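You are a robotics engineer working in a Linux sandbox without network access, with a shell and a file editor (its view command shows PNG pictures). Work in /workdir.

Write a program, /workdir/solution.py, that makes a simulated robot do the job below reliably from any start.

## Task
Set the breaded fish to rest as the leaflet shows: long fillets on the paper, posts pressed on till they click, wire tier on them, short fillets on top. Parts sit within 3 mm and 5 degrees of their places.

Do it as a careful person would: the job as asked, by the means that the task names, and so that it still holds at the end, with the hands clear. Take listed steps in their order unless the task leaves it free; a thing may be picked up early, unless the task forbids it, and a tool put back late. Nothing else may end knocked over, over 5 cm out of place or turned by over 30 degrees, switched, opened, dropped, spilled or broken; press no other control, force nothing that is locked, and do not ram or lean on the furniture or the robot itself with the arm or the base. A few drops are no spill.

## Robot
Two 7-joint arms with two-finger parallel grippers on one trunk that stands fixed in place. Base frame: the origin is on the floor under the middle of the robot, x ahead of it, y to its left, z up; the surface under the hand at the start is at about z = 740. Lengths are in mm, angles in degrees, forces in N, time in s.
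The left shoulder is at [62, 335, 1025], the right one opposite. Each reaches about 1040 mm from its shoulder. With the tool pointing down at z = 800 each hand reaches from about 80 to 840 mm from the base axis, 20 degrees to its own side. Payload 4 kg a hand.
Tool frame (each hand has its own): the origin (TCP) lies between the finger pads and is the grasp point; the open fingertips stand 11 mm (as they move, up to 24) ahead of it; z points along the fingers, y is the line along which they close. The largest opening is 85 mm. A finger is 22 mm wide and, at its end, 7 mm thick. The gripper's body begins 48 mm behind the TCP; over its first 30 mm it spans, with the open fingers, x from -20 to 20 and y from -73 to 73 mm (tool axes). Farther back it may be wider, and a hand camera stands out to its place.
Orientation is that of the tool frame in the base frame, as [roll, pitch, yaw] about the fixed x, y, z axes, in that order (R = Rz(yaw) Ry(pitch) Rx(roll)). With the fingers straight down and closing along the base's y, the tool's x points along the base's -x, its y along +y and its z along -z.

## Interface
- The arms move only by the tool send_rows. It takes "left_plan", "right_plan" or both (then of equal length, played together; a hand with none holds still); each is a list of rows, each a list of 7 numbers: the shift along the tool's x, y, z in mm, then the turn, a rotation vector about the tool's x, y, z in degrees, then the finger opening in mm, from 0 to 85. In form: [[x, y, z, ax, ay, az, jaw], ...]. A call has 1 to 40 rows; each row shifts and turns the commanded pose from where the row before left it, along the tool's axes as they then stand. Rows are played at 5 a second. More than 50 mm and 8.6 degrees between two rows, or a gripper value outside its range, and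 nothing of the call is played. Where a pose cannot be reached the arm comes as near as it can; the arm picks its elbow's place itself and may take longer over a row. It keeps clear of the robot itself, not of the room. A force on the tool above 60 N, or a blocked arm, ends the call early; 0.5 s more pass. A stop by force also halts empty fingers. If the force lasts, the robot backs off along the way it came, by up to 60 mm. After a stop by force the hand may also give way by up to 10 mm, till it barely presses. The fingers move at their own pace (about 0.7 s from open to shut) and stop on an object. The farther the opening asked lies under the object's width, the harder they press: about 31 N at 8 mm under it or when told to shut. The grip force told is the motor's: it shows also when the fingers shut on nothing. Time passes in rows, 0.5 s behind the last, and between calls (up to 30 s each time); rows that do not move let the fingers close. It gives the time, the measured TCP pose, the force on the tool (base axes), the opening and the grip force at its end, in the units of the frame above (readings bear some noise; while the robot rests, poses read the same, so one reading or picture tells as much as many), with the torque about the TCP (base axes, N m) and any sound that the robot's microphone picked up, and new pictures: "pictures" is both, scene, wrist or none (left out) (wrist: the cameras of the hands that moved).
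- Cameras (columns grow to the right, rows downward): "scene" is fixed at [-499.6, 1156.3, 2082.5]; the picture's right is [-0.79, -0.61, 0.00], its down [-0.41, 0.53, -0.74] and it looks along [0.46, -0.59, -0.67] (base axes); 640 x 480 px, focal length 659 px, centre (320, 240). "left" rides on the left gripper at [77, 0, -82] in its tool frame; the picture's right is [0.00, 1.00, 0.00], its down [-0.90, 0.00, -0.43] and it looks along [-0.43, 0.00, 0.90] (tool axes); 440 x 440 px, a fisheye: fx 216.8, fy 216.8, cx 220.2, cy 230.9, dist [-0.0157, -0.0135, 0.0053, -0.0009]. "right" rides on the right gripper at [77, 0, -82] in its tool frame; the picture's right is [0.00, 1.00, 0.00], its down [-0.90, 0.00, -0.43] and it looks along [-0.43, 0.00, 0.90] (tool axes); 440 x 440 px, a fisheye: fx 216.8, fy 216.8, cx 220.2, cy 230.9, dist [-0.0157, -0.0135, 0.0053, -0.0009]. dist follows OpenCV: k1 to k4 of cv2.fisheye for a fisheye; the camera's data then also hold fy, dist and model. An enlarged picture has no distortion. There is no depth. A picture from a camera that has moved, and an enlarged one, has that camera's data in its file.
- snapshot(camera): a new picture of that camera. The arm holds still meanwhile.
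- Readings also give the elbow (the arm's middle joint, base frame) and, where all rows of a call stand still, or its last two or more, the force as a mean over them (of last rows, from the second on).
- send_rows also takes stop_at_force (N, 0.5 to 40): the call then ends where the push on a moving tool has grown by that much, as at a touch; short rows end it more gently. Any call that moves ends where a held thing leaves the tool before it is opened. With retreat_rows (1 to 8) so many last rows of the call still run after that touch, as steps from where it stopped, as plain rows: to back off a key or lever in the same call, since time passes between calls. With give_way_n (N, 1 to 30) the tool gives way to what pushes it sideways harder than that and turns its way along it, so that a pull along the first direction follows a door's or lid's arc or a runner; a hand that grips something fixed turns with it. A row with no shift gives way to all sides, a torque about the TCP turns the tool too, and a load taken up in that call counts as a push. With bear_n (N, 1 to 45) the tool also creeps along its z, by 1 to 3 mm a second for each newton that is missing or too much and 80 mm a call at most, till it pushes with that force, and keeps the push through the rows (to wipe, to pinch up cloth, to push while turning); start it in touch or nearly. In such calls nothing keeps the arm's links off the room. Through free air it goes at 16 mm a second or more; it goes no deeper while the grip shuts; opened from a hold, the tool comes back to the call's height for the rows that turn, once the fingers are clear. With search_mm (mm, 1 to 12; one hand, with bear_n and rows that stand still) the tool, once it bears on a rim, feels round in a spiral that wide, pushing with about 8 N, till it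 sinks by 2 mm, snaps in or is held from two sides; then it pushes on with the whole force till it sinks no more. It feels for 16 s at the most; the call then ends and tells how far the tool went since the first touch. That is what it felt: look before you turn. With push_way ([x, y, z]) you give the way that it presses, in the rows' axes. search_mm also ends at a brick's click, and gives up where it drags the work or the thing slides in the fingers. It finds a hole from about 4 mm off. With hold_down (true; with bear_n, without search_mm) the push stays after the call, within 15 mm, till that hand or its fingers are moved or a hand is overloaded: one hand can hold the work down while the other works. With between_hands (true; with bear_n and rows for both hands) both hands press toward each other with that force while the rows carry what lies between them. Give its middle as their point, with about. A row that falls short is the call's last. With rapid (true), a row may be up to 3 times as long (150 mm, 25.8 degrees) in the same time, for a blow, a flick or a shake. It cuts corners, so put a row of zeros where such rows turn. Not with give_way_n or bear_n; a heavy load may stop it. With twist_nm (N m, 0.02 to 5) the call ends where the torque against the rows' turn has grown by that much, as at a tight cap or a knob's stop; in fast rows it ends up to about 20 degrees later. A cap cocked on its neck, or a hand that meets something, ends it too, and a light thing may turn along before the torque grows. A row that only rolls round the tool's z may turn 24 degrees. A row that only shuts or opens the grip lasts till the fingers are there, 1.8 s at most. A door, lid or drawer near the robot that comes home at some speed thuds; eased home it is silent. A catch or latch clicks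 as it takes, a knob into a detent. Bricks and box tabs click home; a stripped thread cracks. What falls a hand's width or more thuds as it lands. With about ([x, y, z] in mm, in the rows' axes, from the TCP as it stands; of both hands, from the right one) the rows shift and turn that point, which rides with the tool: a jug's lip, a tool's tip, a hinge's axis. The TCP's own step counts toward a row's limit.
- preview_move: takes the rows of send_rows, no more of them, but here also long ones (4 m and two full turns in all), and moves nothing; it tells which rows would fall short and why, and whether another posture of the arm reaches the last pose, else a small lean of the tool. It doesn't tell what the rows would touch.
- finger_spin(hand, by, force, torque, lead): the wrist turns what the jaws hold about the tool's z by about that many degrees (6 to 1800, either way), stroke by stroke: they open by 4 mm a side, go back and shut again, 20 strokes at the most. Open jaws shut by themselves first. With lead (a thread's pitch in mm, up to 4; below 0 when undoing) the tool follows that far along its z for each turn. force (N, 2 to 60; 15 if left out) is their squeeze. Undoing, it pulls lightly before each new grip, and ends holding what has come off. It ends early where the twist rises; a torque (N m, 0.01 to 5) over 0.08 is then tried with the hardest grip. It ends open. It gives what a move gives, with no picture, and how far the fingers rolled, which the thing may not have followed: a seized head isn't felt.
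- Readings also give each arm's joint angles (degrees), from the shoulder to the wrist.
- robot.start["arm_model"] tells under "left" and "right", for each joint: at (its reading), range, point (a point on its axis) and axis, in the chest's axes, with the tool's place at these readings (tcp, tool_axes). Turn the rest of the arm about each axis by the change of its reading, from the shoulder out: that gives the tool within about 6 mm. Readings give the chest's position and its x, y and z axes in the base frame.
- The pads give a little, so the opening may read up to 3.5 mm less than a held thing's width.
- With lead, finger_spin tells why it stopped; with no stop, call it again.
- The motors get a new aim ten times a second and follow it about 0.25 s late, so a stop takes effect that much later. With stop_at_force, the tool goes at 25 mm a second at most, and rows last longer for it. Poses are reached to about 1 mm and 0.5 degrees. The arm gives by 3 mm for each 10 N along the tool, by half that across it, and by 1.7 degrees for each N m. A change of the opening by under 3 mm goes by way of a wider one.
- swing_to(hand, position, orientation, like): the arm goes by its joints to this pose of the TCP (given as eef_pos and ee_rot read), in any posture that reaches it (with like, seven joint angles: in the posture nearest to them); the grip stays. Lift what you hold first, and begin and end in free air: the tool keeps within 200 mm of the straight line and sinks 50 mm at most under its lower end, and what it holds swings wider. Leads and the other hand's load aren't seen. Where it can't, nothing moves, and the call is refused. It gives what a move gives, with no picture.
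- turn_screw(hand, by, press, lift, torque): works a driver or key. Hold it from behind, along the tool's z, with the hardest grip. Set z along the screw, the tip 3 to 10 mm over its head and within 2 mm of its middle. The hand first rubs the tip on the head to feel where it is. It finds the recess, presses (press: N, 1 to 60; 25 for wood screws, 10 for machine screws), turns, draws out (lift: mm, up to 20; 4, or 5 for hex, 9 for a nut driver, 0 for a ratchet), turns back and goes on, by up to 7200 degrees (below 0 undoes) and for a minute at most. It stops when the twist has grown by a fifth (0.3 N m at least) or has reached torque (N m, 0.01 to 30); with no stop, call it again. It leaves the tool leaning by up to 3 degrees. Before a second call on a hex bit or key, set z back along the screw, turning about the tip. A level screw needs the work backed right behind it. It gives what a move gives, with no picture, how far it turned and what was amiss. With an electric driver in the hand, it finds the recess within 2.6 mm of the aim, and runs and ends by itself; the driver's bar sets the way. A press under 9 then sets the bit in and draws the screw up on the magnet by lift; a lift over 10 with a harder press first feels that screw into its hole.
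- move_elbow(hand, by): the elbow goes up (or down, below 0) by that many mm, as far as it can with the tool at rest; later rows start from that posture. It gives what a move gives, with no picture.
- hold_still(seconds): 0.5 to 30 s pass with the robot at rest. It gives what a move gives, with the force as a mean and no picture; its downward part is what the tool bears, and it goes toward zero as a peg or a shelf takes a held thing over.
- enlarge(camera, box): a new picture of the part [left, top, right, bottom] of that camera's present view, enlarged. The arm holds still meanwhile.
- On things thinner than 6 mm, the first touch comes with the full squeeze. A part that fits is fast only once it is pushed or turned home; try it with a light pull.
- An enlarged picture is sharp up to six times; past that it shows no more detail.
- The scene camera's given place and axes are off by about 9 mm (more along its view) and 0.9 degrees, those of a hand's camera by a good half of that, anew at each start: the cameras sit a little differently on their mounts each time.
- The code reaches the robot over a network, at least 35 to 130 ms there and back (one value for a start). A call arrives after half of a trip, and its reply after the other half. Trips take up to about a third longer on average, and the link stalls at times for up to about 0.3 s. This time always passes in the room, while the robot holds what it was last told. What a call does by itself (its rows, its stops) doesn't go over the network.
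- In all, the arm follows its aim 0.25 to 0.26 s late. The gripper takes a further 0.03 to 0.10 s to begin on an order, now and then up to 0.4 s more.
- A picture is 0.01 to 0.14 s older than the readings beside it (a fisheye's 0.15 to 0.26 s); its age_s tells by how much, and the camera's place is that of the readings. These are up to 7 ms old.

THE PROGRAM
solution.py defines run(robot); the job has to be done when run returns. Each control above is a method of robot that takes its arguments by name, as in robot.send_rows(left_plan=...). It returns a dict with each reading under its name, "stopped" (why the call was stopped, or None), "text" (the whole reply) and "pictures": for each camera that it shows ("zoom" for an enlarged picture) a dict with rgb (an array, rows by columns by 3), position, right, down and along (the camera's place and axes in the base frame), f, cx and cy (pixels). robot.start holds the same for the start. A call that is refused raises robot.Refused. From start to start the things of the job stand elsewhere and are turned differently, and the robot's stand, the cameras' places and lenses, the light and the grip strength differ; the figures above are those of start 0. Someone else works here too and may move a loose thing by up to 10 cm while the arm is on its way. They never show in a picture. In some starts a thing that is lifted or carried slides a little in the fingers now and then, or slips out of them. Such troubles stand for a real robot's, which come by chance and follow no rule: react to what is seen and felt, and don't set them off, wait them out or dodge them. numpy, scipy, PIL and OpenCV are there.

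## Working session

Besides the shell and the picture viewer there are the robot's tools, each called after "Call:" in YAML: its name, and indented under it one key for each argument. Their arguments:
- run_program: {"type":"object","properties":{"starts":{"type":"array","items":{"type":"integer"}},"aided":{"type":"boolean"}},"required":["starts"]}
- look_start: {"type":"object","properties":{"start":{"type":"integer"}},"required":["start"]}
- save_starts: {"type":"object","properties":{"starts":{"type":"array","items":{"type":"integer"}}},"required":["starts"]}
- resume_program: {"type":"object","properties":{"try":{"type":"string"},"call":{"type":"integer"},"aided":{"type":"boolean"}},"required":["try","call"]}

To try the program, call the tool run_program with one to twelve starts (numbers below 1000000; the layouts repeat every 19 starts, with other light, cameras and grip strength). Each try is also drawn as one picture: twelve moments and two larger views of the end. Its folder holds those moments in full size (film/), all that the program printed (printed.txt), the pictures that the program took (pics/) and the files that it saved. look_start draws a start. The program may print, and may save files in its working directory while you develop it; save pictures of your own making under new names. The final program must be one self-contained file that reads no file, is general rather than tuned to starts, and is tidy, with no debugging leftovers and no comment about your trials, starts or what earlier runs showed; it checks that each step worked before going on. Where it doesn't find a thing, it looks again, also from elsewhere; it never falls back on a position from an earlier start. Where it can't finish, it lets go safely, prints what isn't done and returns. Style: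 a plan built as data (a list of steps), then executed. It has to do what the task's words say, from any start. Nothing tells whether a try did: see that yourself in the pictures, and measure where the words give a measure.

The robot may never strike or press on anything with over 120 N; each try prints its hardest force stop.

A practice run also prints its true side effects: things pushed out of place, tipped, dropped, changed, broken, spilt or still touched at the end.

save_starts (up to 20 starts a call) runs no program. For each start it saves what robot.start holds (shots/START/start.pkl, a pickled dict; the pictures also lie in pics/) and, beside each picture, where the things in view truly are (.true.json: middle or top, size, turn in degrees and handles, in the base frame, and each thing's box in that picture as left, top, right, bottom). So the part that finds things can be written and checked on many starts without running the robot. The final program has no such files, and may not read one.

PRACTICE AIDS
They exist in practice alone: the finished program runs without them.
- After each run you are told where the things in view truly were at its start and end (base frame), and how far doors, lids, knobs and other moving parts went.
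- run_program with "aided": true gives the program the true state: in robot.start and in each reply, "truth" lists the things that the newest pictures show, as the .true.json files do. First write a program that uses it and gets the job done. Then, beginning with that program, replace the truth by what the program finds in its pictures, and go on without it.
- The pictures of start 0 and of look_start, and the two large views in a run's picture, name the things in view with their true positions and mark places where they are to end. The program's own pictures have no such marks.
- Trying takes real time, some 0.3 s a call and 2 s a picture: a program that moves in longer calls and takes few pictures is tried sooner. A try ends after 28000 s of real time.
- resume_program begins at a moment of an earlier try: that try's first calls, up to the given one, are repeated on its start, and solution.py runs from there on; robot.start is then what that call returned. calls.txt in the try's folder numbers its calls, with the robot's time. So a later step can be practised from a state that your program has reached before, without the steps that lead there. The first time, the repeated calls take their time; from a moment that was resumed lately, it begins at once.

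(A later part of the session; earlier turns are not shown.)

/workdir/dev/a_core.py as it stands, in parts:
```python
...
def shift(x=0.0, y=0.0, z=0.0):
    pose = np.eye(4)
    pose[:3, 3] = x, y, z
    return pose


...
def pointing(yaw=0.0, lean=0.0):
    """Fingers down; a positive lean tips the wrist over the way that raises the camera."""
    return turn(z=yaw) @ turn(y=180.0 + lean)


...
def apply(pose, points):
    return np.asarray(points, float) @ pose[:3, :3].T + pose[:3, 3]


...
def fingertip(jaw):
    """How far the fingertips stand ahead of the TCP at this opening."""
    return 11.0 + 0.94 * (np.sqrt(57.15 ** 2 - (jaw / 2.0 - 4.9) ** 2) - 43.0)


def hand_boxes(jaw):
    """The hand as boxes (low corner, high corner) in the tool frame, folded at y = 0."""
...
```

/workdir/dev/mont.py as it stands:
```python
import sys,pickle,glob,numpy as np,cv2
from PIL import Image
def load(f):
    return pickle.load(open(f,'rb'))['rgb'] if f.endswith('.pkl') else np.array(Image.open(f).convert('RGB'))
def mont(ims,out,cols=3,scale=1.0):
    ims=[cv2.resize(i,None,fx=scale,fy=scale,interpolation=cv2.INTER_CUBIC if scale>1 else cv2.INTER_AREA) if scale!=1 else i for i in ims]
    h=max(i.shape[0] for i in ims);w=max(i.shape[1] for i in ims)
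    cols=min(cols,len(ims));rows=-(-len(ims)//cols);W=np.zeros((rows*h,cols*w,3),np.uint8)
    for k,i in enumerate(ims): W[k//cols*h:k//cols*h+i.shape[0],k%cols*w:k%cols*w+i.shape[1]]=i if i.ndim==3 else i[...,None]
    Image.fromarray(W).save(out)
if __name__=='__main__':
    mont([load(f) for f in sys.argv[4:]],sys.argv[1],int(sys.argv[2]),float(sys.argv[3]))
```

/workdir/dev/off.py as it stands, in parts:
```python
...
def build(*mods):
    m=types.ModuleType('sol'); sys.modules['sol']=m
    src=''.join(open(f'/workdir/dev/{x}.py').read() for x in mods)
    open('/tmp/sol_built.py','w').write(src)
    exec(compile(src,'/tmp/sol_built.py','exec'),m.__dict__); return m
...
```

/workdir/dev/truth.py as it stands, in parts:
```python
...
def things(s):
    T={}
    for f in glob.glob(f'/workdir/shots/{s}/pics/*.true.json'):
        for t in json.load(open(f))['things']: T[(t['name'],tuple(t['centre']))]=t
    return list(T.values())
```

```bash
cd /workdir/dev; cat g_plan.py t_plan.py off.py rec.py truth.py; cat ../solution.py | tail -80
```

```text
# ---------------------------------------------------------------- choosing how to grip

@dataclass
class Move:
    """One way to take a thing to a spot on the pan."""
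    arm: Arm
    grip: np.ndarray  # the tool's pose in the thing's frame
    jaw: float        # the opening with which the fingers come down
    spot: np.ndarray  # where it goes, in the frame of the pan
    final: bool = True


LET_GO = {LONG: 48.0, SHORT: 48.0, POST: 40.0, TIER: 34.0}


def hover(scene, pose, grip):
    """The tool's pose when the thing, or the empty hand, has been lifted over everything."""
    return raised(pose @ grip, max(scene.ceiling - pose[2, 3], 55.0))


def usable(scene, arm, thing, pose, grip, jaw, spare=1.5):
    """Whether the hand can come straight down to this grip on the thing at this pose."""
    tool, above = pose @ grip, hover(scene, pose, grip)
    return (arm.room(tool, above) > 0.0
            and all(scene.clearance(at, jaw, thing) > spare for at in (tool, raised(tool, 25.0), above)))


def fillet_grips(kind):
    """The grips across a fillet, each with its opening, the best first."""
    options = []
    for yaw, lean, along, jaw in itertools.product((90, -90), (0, 14, -14, 26, -26), (0, 1, -1, 2, -2), (58, 52, 47)):
        tool, tip = pointing(yaw, lean), fingertip(kind.width)
        height = 2.3 - apply(tool, block(11, 0, tip))[:, 2].min()
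        middle = along * kind.boxes[-1, 1, 1] / 6.0 - 2.0
        grip = shift(0.0, middle - (tip - 7.0) * tool[1, 2], height) @ tool
        options.append((abs(lean) / 6 + 1.2 * along ** 2 + (58 - jaw) / 5, grip, float(jaw)))
    return [option[1:] for option in sorted(options, key=lambda option: option[0])]


def fillet_move(scene, arms, fillet, pose, spot):
    """The best single move of a fillet from a pose to a spot, or None."""
    target = scene.one(PAN).pose @ spot
    for (grip, jaw), arm in itertools.product(fillet_grips(fillet.kind), arms):
        if (arm.room(pose @ grip, target @ grip) > 0.0 and usable(scene, arm, fillet, pose, grip, jaw)
                and usable(scene, arm, fillet, target, grip, LET_GO[fillet.kind], 0.2)):
            return Move(arm, grip, jaw, spot)
    return None


def fillet_route(scene, arms, fillet):
    """The next move of a fillet: to its place, or else to a free place from which it can be passed on."""
    pan, goal = scene.one(PAN).pose, scene.spot(fillet.kind, fillet.place)
    move = fillet_move(scene, arms, fillet, fillet.pose, goal)
    for number, yaw in itertools.product((3, 2, 1, 0), (0.0, 180.0)):
        stop = scene.spot(fillet.kind, number) @ turn(z=yaw)
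        if not move and scene.gap(fillet, raised(pan @ stop, 8.0)) > 6.0:
            if fillet_move(scene, arms, fillet, pan @ stop, goal):
                move = fillet_move(scene, arms, fillet, fillet.pose, stop)
                move = move and replace(move, final=False)
    return move


def drag_plan(scene, arms, fillet):
    """How to slide a hemmed-in fillet to where the fingers fit round it: the arm, its grip and the shift."""
    grips = [grip for grip, _ in fillet_grips(fillet.kind)[:2]]
    now, on_table = scene.gap(fillet, fillet.pose), fillet.pose[2, 3] < TABLE + 3.0
    for distance in (25.0, 45.0, 70.0, 100.0, 140.0):
        options = []
        for angle in np.radians(np.arange(0.0, 360.0, 22.5) + yaw_of(fillet.pose)):
            step = distance * np.array([np.cos(angle), np.sin(angle), 0.0])
            end = shift(*step) @ fillet.pose
            room = max(scene.clearance(end @ grip, 58.0, fillet) for grip in grips)
            way = (scene.gap(fillet, shift(*(share * step)) @ fillet.pose) for share in np.arange(1, 9) / 8)
            if room > 5.0 and not (on_table and step[0] < -8.0) and all(gap > min(now, 6.0) - 1.5 for gap in way):
                options.append((min(room, 20.0) + scene.gap(fillet, end), step))
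        for (_, step), arm, yaw in itertools.product(sorted(options, key=lambda o: -o[0]), arms, (90.0, -90.0)):
            grip = shift(0.0, -4.0, 20.0 + fingertip(0.0)) @ pointing(yaw)
            if all(usable(scene, arm, fillet, at, grip, 0.0) for at in (fillet.pose, shift(*step) @ fillet.pose)):
                return arm, grip, step
    return None


def post_move(scene, arms, post, number):
    """The best move of a post to a stud, or None. A post may be turned about its own axis."""
    pan, stud = scene.one(PAN).pose, scene.spot(POST, number)
    if tilt_of(post.pose) < 20.0:
        yaws, leans = np.arange(0.0, 360.0, 15.0), (0.0, 12.0, 22.0, -12.0, 32.0)
    else:
        skyward = np.degrees(np.arctan2(post.pose[2, 1], post.pose[2, 0]))
        yaws, leans = (skyward, skyward + 180.0), (35.0, 45.0, -25.0, 55.0, -35.0, 65.0)
    for lean, jaw, arm in itertools.product(leans, (48.0, 34.0), arms):
        tool = pointing(0.0, lean)
        hold = shift(*(37.0 * UP - 11.0 * tool[:3, 2])) @ tool
        grips = [turn(z=yaw) @ hold for yaw in yaws]
        grips = [g for g in grips if (post.pose @ g)[2, 2] < -0.3 and usable(scene, arm, post, post.pose, g, jaw, 2.5)]
        spots = [stud @ turn(z=yaw) for yaw in np.arange(0.0, 360.0, 15.0)] if grips else []
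        ends = [spot @ hold for spot in spots if usable(scene, arm, post, pan @ spot, hold, LET_GO[POST], 2.5)]

        def effort(pair):
            tools = post.pose @ pair[0], pan @ pair[1]
            rolls = [arm.joints[6]] + [arm.posture(tool)[1] for tool in tools]
            ease = sum(min(arm.room(tool), 15.0) for tool in tools) + min(scene.clearance(tools[0], jaw, post), 12.0)
            return np.abs(np.diff(rolls)).sum() / 20.0 - ease

        if ends:
            grip, end = min(itertools.product(grips[::1 + len(grips) // 9], ends[::1 + len(ends) // 9]), key=effort)
            return Move(arm, grip, jaw, end @ inverse(grip))
    return None


def tier_move(scene, arms, tier):
    """The best move of the tier, held by one handle, onto the posts, or None."""
    pan, options = scene.one(PAN).pose, []
    for arm, x, yaw, lean, way in itertools.product(arms, (-140, 140), (90, -90), (0, 15, -15, 28, -28), (0, 180)):
        tool = pointing(yaw, lean)
        grip, spot = shift(*(np.array([x, 0.0, 36.0]) - 11.0 * tool[:3, 2])) @ tool, scene.spot(TIER, 0) @ turn(z=way)
        if all(usable(scene, arm, tier, at, grip, 40.0, 3.0) for at in (tier.pose, pan @ spot)):
            start, end = (raised(hover(scene, at, grip), 25.0) for at in (tier.pose, pan @ spot))
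            swing = abs(arm.sweep(start, end, arm.posture(start)[1]))
            room = arm.room_between(start, end, inverse(grip))
            far_side = -arm.outward * (end[1, 3] - pan[1, 3])
            options.append((swing / 20 + abs(lean) / 3 - min(room, 10.0) + max(far_side, 0.0) / 10, Move(arm, grip, 40.0, spot)))
    return min(options, key=lambda option: option[0])[1] if options else None


import sys,time; sys.path.insert(0,'/workdir/dev')
from off import *
from truth import things
S=build('a_core','b_arm','c_view','d_fit','e_shapes','f_scene','g_plan'); globals().update({k:v for k,v in S.__dict__.items() if not k.startswith('_')})
LEAF={0:(710,122,-80),2:(752,2,-99),3:(755,-14,-99),6:(760,134,-81),7:(811,25,-93),12:(691,223,-93),13:(759,105,-93),16:(698,107,-86),5:(712,-29,-77),17:(795,30,-95)}
def world(s):
    st=pickle.load(open(f'/workdir/shots/{s}/start.pkl','rb')); rb=types.SimpleNamespace(start=st); rd=dict(st)
    arms=[Arm(rb,k,rd) for k in ('right','left')]; sc=Scene()
    for t in things(s):
        k=next((k for n,k in (('long',LONG),('short',SHORT),('pan',PAN),('tray',TRAY),('post',POST),('tier',TIER)) if n in t['name']),None)
        if k is None: continue
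        P=flat(*t['centre'][:2],t['foot_top_z'][0],t['yaw'])
        if k is POST: P=shift(*P[:3,3]) if t['tilt']<5 else shift(*t['centre'])@turn(z=-90)@turn(y=68)@shift(z=-36)
        sc.things.append(Thing(k,P))
    p=sc.one(PAN).pose; L=LEAF.get(s,(apply(p,block(162,106,0))[:,0].max()+85,p[1,3]-50,-90)); sc.things.append(Thing(LEAFLET,flat(L[0],L[1],740,L[2])))
    return sc,arms
def lean(m): return round(tilt_of(m.grip@turn(y=180)))
if __name__=='__main__':
  for s in range(19):
    sc,arms=world(s); pan=sc.one(PAN).pose; out=[]; t0=time.time()
    for kind in (LONG,POST,TIER,SHORT):
        for n,th in enumerate(sorted(sc.all(kind),key=lambda t:-tilt_of(t.pose))):
            th.place=n; w=''
            for _ in range(4):
                m=post_move(sc,arms,th,n) if kind is POST else tier_move(sc,arms,th) if kind is TIER else fillet_route(sc,arms,th)
                if m is None:
                    d=drag_plan(sc,arms,th) if kind in (LONG,SHORT) else None
                    if d is None: w+='NONE'; break
                    th.pose=shift(*d[2])@th.pose; w+=f'D{d[2][:2].round().astype(int).tolist()}'; continue
                w+=m.arm.side[0]+(str(lean(m)) if lean(m) else '')+('' if m.jaw in(58,48,40) else f'j{m.jaw:.0f}')+(f'a{m.grip[1,3]:.0f}' if kind in (LONG,SHORT) and abs(m.grip[1,3])>10 else '')
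                if kind is TIER: w+=f' swing {m.arm.sweep(th.pose@m.grip,pan@m.spot@m.grip,m.arm.posture(th.pose@m.grip)[1]):.0f}'
                th.pose=pan@m.spot
                if m.final: break
            out.append(w)
        out.append('|')
    print(s,*out,round(time.time()-t0))
"""offline harness"""
import pickle,glob,sys,types,numpy as np,cv2
sys.path.insert(0,'/workdir/dev')
from mont import mont
def build(*mods):
    m=types.ModuleType('sol'); sys.modules['sol']=m
    src=''.join(open(f'/workdir/dev/{x}.py').read() for x in mods)
    open('/tmp/sol_built.py','w').write(src)
    exec(compile(src,'/tmp/sol_built.py','exec'),m.__dict__); return m
def unpack(p): return {**p,'rgb':cv2.imdecode(np.frombuffer(p['rgb'],np.uint8),1)}
class Log:
    def __init__(s,S,run):
        s.name=run.split('/')[-1]; s.L=pickle.load(open(f'/workdir/runs/{s.name}/log.pkl','rb'))
        st=dict(s.L[0][2]); st['pictures']={c:unpack(p) for c,p in st['pictures'].items()}
        s.robot=types.SimpleNamespace(start=st); rd=dict(st)
        s.arms={k:S.Arm(s.robot,k,rd) for k in ('left','right')}
        s.views=[]; s.truth={}
        s.n=int(s.name.split('start')[1])
        for i,(n,k,r,tag) in enumerate(s.L[1:]):
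            rd.update({a:b for a,b in r.items() if a!='pictures'})
            for c,p in r['pictures'].items():
                side=k.get('camera',c)
                if side=='scene': continue
                v=S.View(unpack(p),s.arms[side]); v.tag=tag; v.truth=r.get('truth'); v.call=i+1; v.zoom=c=='zoom'; s.views.append(v)
        from truth import things
        s.things=things(s.n%19)
    def tagged(s,tag,side=None): return [v for v in s.views if v.tag==tag and side in (None,v.arm.side)]
    def true(s,name): return [t for t in s.things if name in t['name']]
def logs(S,pat='00[78]*'):
    for f in sorted(glob.glob(f'/workdir/runs/{pat}/log.pkl')):
        if '008_start20' in f or '008_start29' in f: continue
        yield Log(S,f.split('/')[-2])
def calibrated(g):
    C=pickle.load(open('/workdir/dev/mounts.pkl','rb'))
    for s,a in g.arms.items(): a.mount=C[g.name,s]
    return g
import pickle as _pickle
class Recorder:
    """Development only: keeps every call and reply."""
    def __init__(self, robot):
        self._r=robot; self.start=robot.start; self.Refused=robot.Refused; self.log=[('start',{},self._pack(robot.start),'')]; self.tag=''
    def _pack(self,r):
        r=dict(r)
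        r['pictures']={c:{**p,'rgb':cv2.imencode('.png',np.ascontiguousarray(p['rgb']))[1].tobytes()} for c,p in (r.get('pictures') or {}).items()}
        return r
    def __getattr__(self,n):
        f=getattr(self._r,n)
        def g(**k):
            r=f(**k); self.log.append((n,k,self._pack(r),self.tag)); return r
        return g
    def save(self): _pickle.dump(self.log,open('log.pkl','wb'))
import json,glob
def things(s):
    T={}
    for f in glob.glob(f'/workdir/shots/{s}/pics/*.true.json'):
        for t in json.load(open(f))['things']: T[(t['name'],tuple(t['centre']))]=t
    return list(T.values())
        return self.given @ self.arm.mount

    def project(self, points):
        local = apply(inverse(self.camera), points)
        if self.dist is None:
            scale = 1.0 / np.maximum(local[..., 2], 1e-3)
        else:
            radius = np.hypot(local[..., 0], local[..., 1]) + 1e-9
            angle = np.arctan2(radius, local[..., 2])
            scale = angle * np.polyval([*self.dist[::-1], 1.0], angle ** 2) / radius
        return self.centre + self.focal * local[..., :2] * scale[..., None]

    def sees(self, points, margin=2.0):
        """Which points lie in the picture and are not hidden by the hand."""
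        pixels = self.project(points)
        seen = ((pixels > 2) & (pixels < np.array(self.size) - 3)).all(-1)
        seen &= unit(apply(inverse(self.camera), points))[..., 2] > 0.5
        eye = apply(inverse(self.tool), self.camera[:3, 3])
        rays = apply(inverse(self.tool), points) - eye + 1e-9
        for (low, high), mirror in itertools.product(self.boxes, ([1, 1, 1], [1, -1, 1])):
            a, b = ((low - margin) * mirror - eye) / rays, ((high + margin) * mirror - eye) / rays
            enter, leave = np.minimum(a, b).max(-1), np.maximum(a, b).min(-1)
            seen &= ~((enter < leave) & (enter > 0) & (enter < 1))
        return seen

    def colours(self, pixels):
        """The logarithms of red, green and blue at an array of pixels with two leading axes."""
        image = np.log(self.rgb.astype(np.float32) + 8.0)
        u, v = pixels[..., 0].astype(np.float32), pixels[..., 1].astype(np.float32)
        return cv2.remap(image, u, v, cv2.INTER_LINEAR, borderMode=cv2.BORDER_REPLICATE)


import pickle as _pickle
class Recorder:
    """Development only: keeps every call and reply."""
    def __init__(self, robot):
        self._r=robot; self.start=robot.start; self.Refused=robot.Refused; self.log=[('start',{},self._pack(robot.start),'')]; self.tag=''
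    def _pack(self,r):
        r=dict(r)
        r['pictures']={c:{**p,'rgb':cv2.imencode('.png',np.ascontiguousarray(p['rgb']))[1].tobytes()} for c,p in (r.get('pictures') or {}).items()}
        return r
    def __getattr__(self,n):
        f=getattr(self._r,n)
        def g(**k):
            r=f(**k); self.log.append((n,k,self._pack(r),self.tag)); return r
        return g
    def save(self): _pickle.dump(self.log,open('log.pkl','wb'))
def run(robot):
    robot=Recorder(robot)
    try: go(robot)
    finally: robot.save()
def go(robot):
    rd=dict(robot.start); L,R=Arm(robot,'left',rd),Arm(robot,'right',rd)
    L.move(shift(323,450,1000)@pointing(180)); R.move(shift(400,-250,1000)@pointing(180))
    T=robot.call('snapshot',camera='scene')['truth'] if False else robot.start['truth']
    pan=[t for t in T if 'pan' in t['name']][0]; P=flat(*pan['centre'][:2],740,pan['yaw']); c=np.array(pan['centre'])
    robot.tag='calib'; a=R
    az=np.degrees(np.arctan2(*(c-a.shoulder)[1::-1]))
    def look(c,yaw,lean,d):
        g=pointing(yaw,lean); cam=g@a.nominal
        g[:3,3]=c-d*cam[:3,2]-cam[:3,3]
        if a.room(g)<0 or g[2,3]<850: print('skip',yaw,lean,d); return False
        a.move(g); a.snapshot(); return True
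    for yaw,lean,d in ((180,25,210),(270,0,300),(90,20,210),(40,-15,330),(140,0,230)): look(c,az+yaw,lean,d)
    for kind,x in (('long',50),('short',-20)):
        robot.tag='hover'
        F=[t for t in T if kind in t['name'] and t['centre'][2]>758]
        t=min(F,key=lambda t:abs(t['centre'][1]+300))
        F0=flat(*t['centre'][:2],752,t['yaw']); F1=P@shift(x,0,6)
        G=max([shift(z=25)@pointing(k) for k in (90,-90)],key=lambda G:a.room(F0@G,F1@G))
        a.jaw=56; a.move(raised(F0@G,110)); a.snapshot(); a.move(raised(F0@G,60)); a.snapshot(); a.move(F0@G,pace=15); a.grip(25)
        robot.tag='held'; a.snapshot()
        a.move(raised(F0@G,110),raised(F1@G,110)); a.snapshot(); a.move(raised(F1@G,15)); a.snapshot()
        a.feel(raised(F1@G,-4),3); a.grip(52); robot.tag='set'; a.snapshot(); a.move(raised(F1@G,60)); a.snapshot();a.move(raised(F1@G,110)); a.snapshot()
    robot.tag='round'
    m=apply(P,[15,0,12])
    for yaw,lean,d in ((180,25,230),(180,-15,270),(240,-15,270),(270,-20,270),(310,-20,270),(120,-15,270),(90,-20,270),(45,-20,270),(90,25,230),(140,45,230)):
        if look(m,az+yaw,lean,d):
            a.enlarge(apply(P,lattice([-50,80],[-80,80],12)).reshape(-1,3))
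    a.move(shift(323,-450,1000)@pointing(180))
```

View /workdir/start0/pics/000_scene.png

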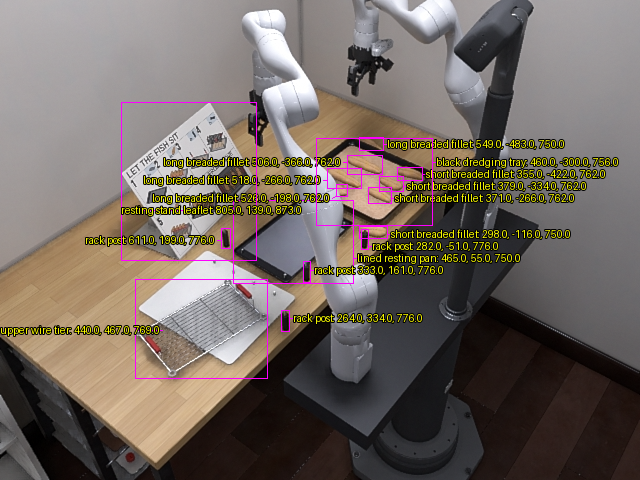

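```bash
cd /workdir; ls runs my | head -120; python3 - <<'E'
import sys; sys.path.insert(0,'/workdir/dev')
from truth import things
for t in things(0): print(t)
E
```

```text
my:
a.png
b.png
c.png
scenes0.png
scenes1.png

runs:
002_start5
003_start5
004_start5
005_start5
006_start17
007_start4
007_start8
008_start19
008_start20
008_start21
008_start22
008_start25
008_start26
008_start29
008_start31
008_start32
008_start33
008_start35
008_start36
009_start19
{'name': 'lined resting pan', 'centre': [465.0, 55.0, 750.0], 'size': [325.0, 212.0, 20.0], 'yaw': -90.0, 'tilt': 0, 'foot_top_z': [740.0, 759.0], 'box': [121, 90, 316, 194]}
{'name': 'upper wire tier', 'centre': [440.0, 467.0, 769.0], 'size': [301.0, 187.0, 43.0], 'yaw': 79.0, 'tilt': 0, 'foot_top_z': [748.0, 791.0], 'box': [320, 78, 437, 204]}
{'name': 'long breaded fillet', 'centre': [526.0, -198.0, 762.0], 'size': [41.0, 140.0, 21.0], 'yaw': -87.0, 'tilt': 0, 'foot_top_z': [752.0, 773.0], 'box': [82, 140, 114, 207]}
{'name': 'long breaded fillet', 'centre': [518.0, -266.0, 762.0], 'size': [41.0, 140.0, 21.0], 'yaw': 88.0, 'tilt': 0, 'foot_top_z': [752.0, 773.0], 'box': [61, 140, 91, 207]}
{'name': 'long breaded fillet', 'centre': [549.0, -483.0, 750.0], 'size': [41.0, 140.0, 21.0], 'yaw': 77.0, 'tilt': 0, 'foot_top_z': [740.0, 761.0], 'box': [18, 178, 32, 219]}
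{'name': 'long breaded fillet', 'centre': [506.0, -366.0, 762.0], 'size': [41.0, 140.0, 21.0], 'yaw': 91.0, 'tilt': 0, 'foot_top_z': [752.0, 773.0], 'box': [32, 142, 62, 205]}
{'name': 'short breaded fillet', 'centre': [298.0, -116.0, 750.0], 'size': [40.0, 88.0, 20.0], 'yaw': -64.0, 'tilt': 0, 'foot_top_z': [740.0, 760.0], 'box': [108, 45, 152, 89]}
{'name': 'short breaded fillet', 'centre': [371.0, -266.0, 762.0], 'size': [40.0, 88.0, 20.0], 'yaw': 88.0, 'tilt': 0, 'foot_top_z': [752.0, 772.0], 'box': [55, 87, 87, 135]}
{'name': 'short breaded fillet', 'centre': [379.0, -334.0, 762.0], 'size': [40.0, 88.0, 20.0], 'yaw': -92.0, 'tilt': 0, 'foot_top_z': [752.0, 772.0], 'box': [33, 98, 65, 146]}
{'name': 'short breaded fillet', 'centre': [355.0, -422.0, 762.0], 'size': [40.0, 88.0, 20.0], 'yaw': 103.0, 'tilt': 0, 'foot_top_z': [752.0, 772.0], 'box': [14, 97, 46, 144]}
{'name': 'rack post', 'centre': [264.0, 334.0, 776.0], 'size': [19.0, 19.0, 72.0], 'yaw': -131.0, 'tilt': 0, 'foot_top_z': [740.0, 812.0], 'box': [336, 47, 375, 80]}
{'name': 'rack post', 'centre': [282.0, -51.0, 776.0], 'size': [19.0, 19.0, 72.0], 'yaw': 117.0, 'tilt': 0, 'foot_top_z': [740.0, 812.0], 'box': [149, 38, 173, 61]}
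{'name': 'rack post', 'centre': [333.0, 161.0, 776.0], 'size': [19.0, 19.0, 72.0], 'yaw': -170.0, 'tilt': 0, 'foot_top_z': [740.0, 812.0], 'box': [268, 63, 290, 83]}
{'name': 'rack post', 'centre': [611.0, 199.0, 776.0], 'size': [19.0, 19.0, 72.0], 'yaw': -102.0, 'tilt': 0, 'foot_top_z': [740.0, 812.0], 'box': [282, 205, 298, 223]}
{'name': 'black dredging tray', 'centre': [460.0, -300.0, 756.0], 'size': [315.0, 340.0, 32.0], 'yaw': -90.0, 'tilt': 0, 'foot_top_z': [740.0, 772.0], 'box': [-5, 52, 150, 227]}
{'name': 'resting stand leaflet', 'centre': [805.0, 139.0, 873.0], 'size': [420.0, 193.0, 265.0], 'yaw': -80.0, 'tilt': 0, 'foot_top_z': [740.0, 1005.0], 'box': [150, 235, 374, 387]}
```

```bash
cd /workdir; cat dev/leaf.py; ls runs/00[2-6]*/ runs/002_start5/pics | head -80
```

```text
from cam import *
from mont import mont
from scipy.optimize import minimize
from scipy.ndimage import map_coordinates as mc
p=loadp('004',3);g=p['rgb'].astype(float).mean(2)
pts=(A([[634,145],[1016,146],[1017,374],[627,373]])-[572,0])/1.3
def asym(c):
    a=np.linspace(0,np.pi,40);r=np.arange(1,10,.5)[:,None]
    d=mc(g,[c[1]+r*np.sin(a),c[0]+r*np.cos(a)],order=3)-mc(g,[c[1]-r*np.sin(a),c[0]-r*np.cos(a)],order=3)
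    return (d**2).mean()
pts=A([minimize(asym,c,method='Nelder-Mead',options=dict(initial_simplex=c+A([[0,0],[.7,0],[0,.7]]))).x for c in pts]);print(pts)
W=A([[140,-83],[-140,-83],[-140,83],[140,83]])
res=.2;half=(170,110)
H=cv2.getPerspectiveTransform(pts.astype('f4'),np.c_[(W[:,0]+170)/res,(110-W[:,1])/res].astype('f4'))
im=cv2.warpPerspective(p['rgb'],H,(1701,1101),flags=cv2.INTER_CUBIC)
f=im.astype(float);m=((f[...,0]-f[...,2])>35)&(f[...,1]>f[...,2]+15)
m=cv2.morphologyEx(m.astype('u1'),cv2.MORPH_CLOSE,np.ones((31,1),'u1'))
n,l,st,ce=cv2.connectedComponentsWithStats(m)
for s,c in zip(st[1:],ce[1:]):
    if s[4]>5000: print('x',s[0]*res-170,(s[0]+s[2]-1)*res-170,'mid',(s[0]+s[2]/2-.5)*res-170,'cen',c[0]*res-170,'y',110-s[1]*res,110-(s[1]+s[3]-1)*res)
mont([grid(np.clip(f*1.6,0,255).astype('u1'),half,res)],'../my/a.png',1)
runs/002_start5/:
pics

runs/002_start5/pics:
000_left.json
000_left.png
000_right.json
000_right.png
000_scene.json
000_scene.png

runs/003_start5/:
calls.txt
film
film.png
pics
printed.txt
solution.py

runs/004_start5/:
calls.txt
film
film.png
p001_leaf.pkl
p002_leaf.pkl
p003_leaf.pkl
p004_off.pkl
p005_long.pkl
p006_long.pkl
p007_short.pkl
p008_short.pkl
p009_pan.pkl
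p010_pan.pkl
p011_post.pkl
p012_post.pkl
p013_handle.pkl
p014_handle.pkl
p015_post.pkl
p016_handle.pkl
p017_handle.pkl
p018_tier.pkl
p019_tier.pkl
pics
printed.txt
solution.py

runs/005_start5/:
calls.txt
film
film.png
p001_pre.pkl
p002_held.pkl
p003_held.pkl
p004_held.pkl
p005_held.pkl
p006_placed.pkl
p007_post.pkl
p008_post.pkl
p009_post.pkl
p010_post.pkl
p011_post.pkl
p012_tier.pkl
p013_tier.pkl
pics
printed.txt
solution.py

runs/006_start17/:
calls.txt
film
film.png
p001_drag.pkl
p002_tray.pkl
p003_lying.pkl
p004_lying.pkl
p005_finger.pkl
p006_finger.pkl
p007_finger.pkl
p008_finger.pkl
p009_side.pkl
```

```bash
cd /workdir/dev; python3 - <<'E'
import pickle,numpy as np
from mont import mont
ims=[pickle.load(open(f'/workdir/runs/004_start5/p00{i}_leaf.pkl','rb'))['rgb'] for i in (1,2,3)]
print([i.shape for i in ims])
mont(ims,'/workdir/my/a.png',2)
E
cat mont.py
```

```text
[(440, 440, 3), (440, 440, 3), (440, 440, 3)]
import sys,pickle,glob,numpy as np,cv2
from PIL import Image
def load(f):
    return pickle.load(open(f,'rb'))['rgb'] if f.endswith('.pkl') else np.array(Image.open(f).convert('RGB'))
def mont(ims,out,cols=3,scale=1.0):
    ims=[cv2.resize(i,None,fx=scale,fy=scale,interpolation=cv2.INTER_CUBIC if scale>1 else cv2.INTER_AREA) if scale!=1 else i for i in ims]
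    h=max(i.shape[0] for i in ims);w=max(i.shape[1] for i in ims)
    cols=min(cols,len(ims));rows=-(-len(ims)//cols);W=np.zeros((rows*h,cols*w,3),np.uint8)
    for k,i in enumerate(ims): W[k//cols*h:k//cols*h+i.shape[0],k%cols*w:k%cols*w+i.shape[1]]=i if i.ndim==3 else i[...,None]
    Image.fromarray(W).save(out)
if __name__=='__main__':
    mont([load(f) for f in sys.argv[4:]],sys.argv[1],int(sys.argv[2]),float(sys.argv[3]))
```

View /workdir/my/a.png

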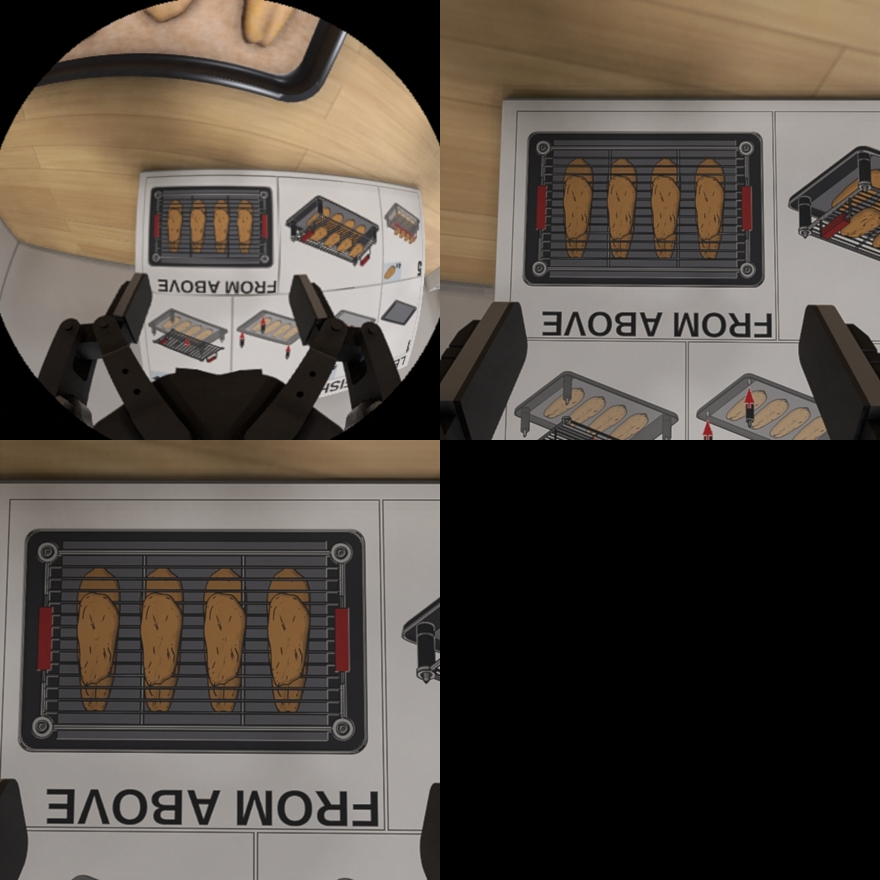

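```bash
cd /workdir/dev; ls ../runs/006_start17/; python3 mont.py ../my/a.png 3 1 ../runs/006_start17/p00[5-9]*.pkl ../runs/006_start17/p01[0-3]*.pkl; cat p3.py | tail -25
```

```text
calls.txt
film
film.png
p001_drag.pkl
p002_tray.pkl
p003_lying.pkl
p004_lying.pkl
p005_finger.pkl
p006_finger.pkl
p007_finger.pkl
p008_finger.pkl
p009_side.pkl
pics
printed.txt
solution.py
        for i in range(3):
            e=A(tgt)-s.pose(h)[0]; s.go(h,s.aim[h][0]+e,say=False); print('   ',(s.pose(h)[0]-tgt).round(1))
        s.aim[h]=(s.aim[h][0],s.aim[h][1])
    # tray probing: tray centre (560,-300), +y edge at -142.5
    s.jaw[h]=0; s.go(h,[555,-180,830],down(180))
    for d in (35,28,24,20,16,12,8,2,-4,-8):
        y=-142.5-d
        s.go(h,[548,y,805],down(180),say=False); s.go(h,[548,y,770],down(180),stop_at_force=3,say=False); print('probe',d,s.last['right_eef_pos'],s.last['right_ft_force'])
        s.go(h,[548,y,805],down(180),say=False)
    s.go(h,[600,-480,830],down(180))
    s.go(h,[600,-490,790],down(180));s.go(h,[600,-490,750],down(180),stop_at_force=3); s.go(h,[600,-490,830],down(180))
    # drag
    s.go(h,[679,-480,830],down(180)); s.go(h,[679,-480,795],down(180)); s.go(h,[679,-480,770],down(180),stop_at_force=3)
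    r=s.send(h,[[0,0,0,0,0,0,0]]*3+[[0,3,0,0,0,0,0]]*10,bear_n=4); s.aim[h]=s.pose(h); print(s.last['right_eef_pos'],s.last['right_ft_force'],s.extra(r))
    s.jaw[h]=85; s.go(h,s.pose(h)[0]+[0,0,40],step=15);s.go(h,[620,-480,900]); s.truth('long',h); s.snap(h,'drag')
    s.go(h,[480,-300,1000],down(180)); s.snap(h,'tray')
    h='left'
    s.go(h,[560,230,900],down(0));s.hold(h); s.snap(h,'lying'); s.zoom_at(h,[529,227,750],60,'lying'); s.truth('post',h)
    # fingers seen from the other hand
    s.go(h,[450,120,950],down(90))
    s.go('right',[480,-250,1000],down(90)); s.look('right',[450,120,1000],300,90,55)
    for w in (85,50,20):
        s.grip(h,w); s.hold(h); s.zoom_at('right',[450,120,1000],70,'finger'); print(s.pose(h))
    s.zoom_at('right',[450,120,950],35,'finger')
    s.go(h,[450,120,950],down(0)); s.hold(h); s.zoom_at('right',[450,120,1050],110,'side'); print(s.pose(h))Traceback (most recent call last):
  File "/workdir/dev/mont.py", line 12, in <module>
    mont([load(f) for f in sys.argv[4:]],sys.argv[1],int(sys.argv[2]),float(sys.argv[3]))
          ~~~~^^^
  File "/workdir/dev/mont.py", line 4, in load
    return pickle.load(open(f,'rb'))['rgb'] if f.endswith('.pkl') else np.array(Image.open(f).convert('RGB'))
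                       ~~~~^^^^^^^^
FileNotFoundError: [Errno 2] No such file or directory: '../runs/006_start17/p01[0-3]*.pkl'
```

View /workdir/my/a.png

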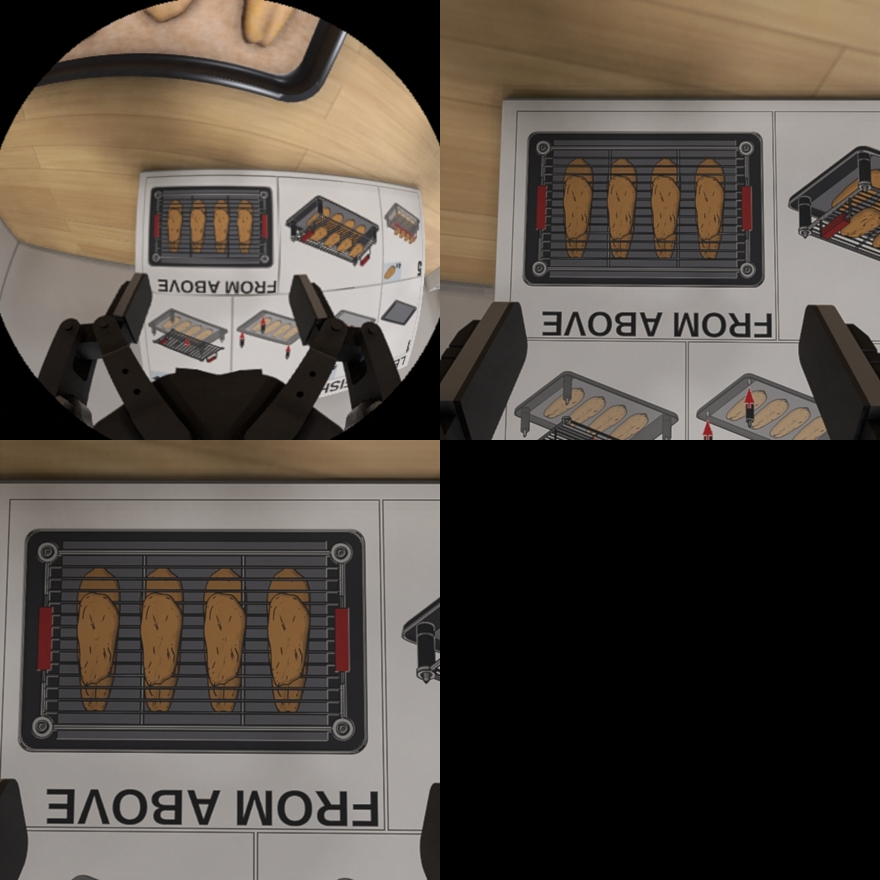

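```bash
cd /workdir/dev; cat > t_h.py <<'E'
import pickle,numpy as np,cv2,itertools
from off import *
S=build('a_core')
ims=[]
for i,w in ((5,85),(6,50),(7,20)):
    p=pickle.load(open(f'/workdir/runs/006_start17/p00{i}_finger.pkl','rb'))
    im=cv2.resize(np.clip(p['rgb']*1.8,0,255).astype('u1'),None,fx=1.5,fy=1.5,interpolation=cv2.INTER_CUBIC)
    T=S.shift(450,120,950)@S.pointing(90)
    def pr(P):
        d=S.apply(T,P)-p['position']; return (np.c_[d@p['right'],d@p['down']]/(d@p['along'])[:,None]*p['f']+[p['cx'],p['cy']])*1.5
    for lo,hi in S.hand_boxes(w)[:4]:
        for s in (1,):
            q=pr(np.array([[0,s*lo[1],lo[2]],[0,s*hi[1],lo[2]],[0,s*hi[1],hi[2]],[0,s*lo[1],hi[2]]]))
            cv2.polylines(im,[q.astype('i4')],True,(255,0,0),1)
    tip=S.fingertip(w)
    for y in range(0,45,5):
        for z in range(0,70,5):
            q=pr(np.array([[0,-(w/2+y),tip-z]]))[0]; cv2.circle(im,tuple(q.astype(int).tolist()),1+(y%20==0 and z%20==0),(0,255,0),-1)
    ims.append(im)
mont(ims,'/workdir/my/a.png',2)
E
python3 t_h.py
```

```text
(no output)
```

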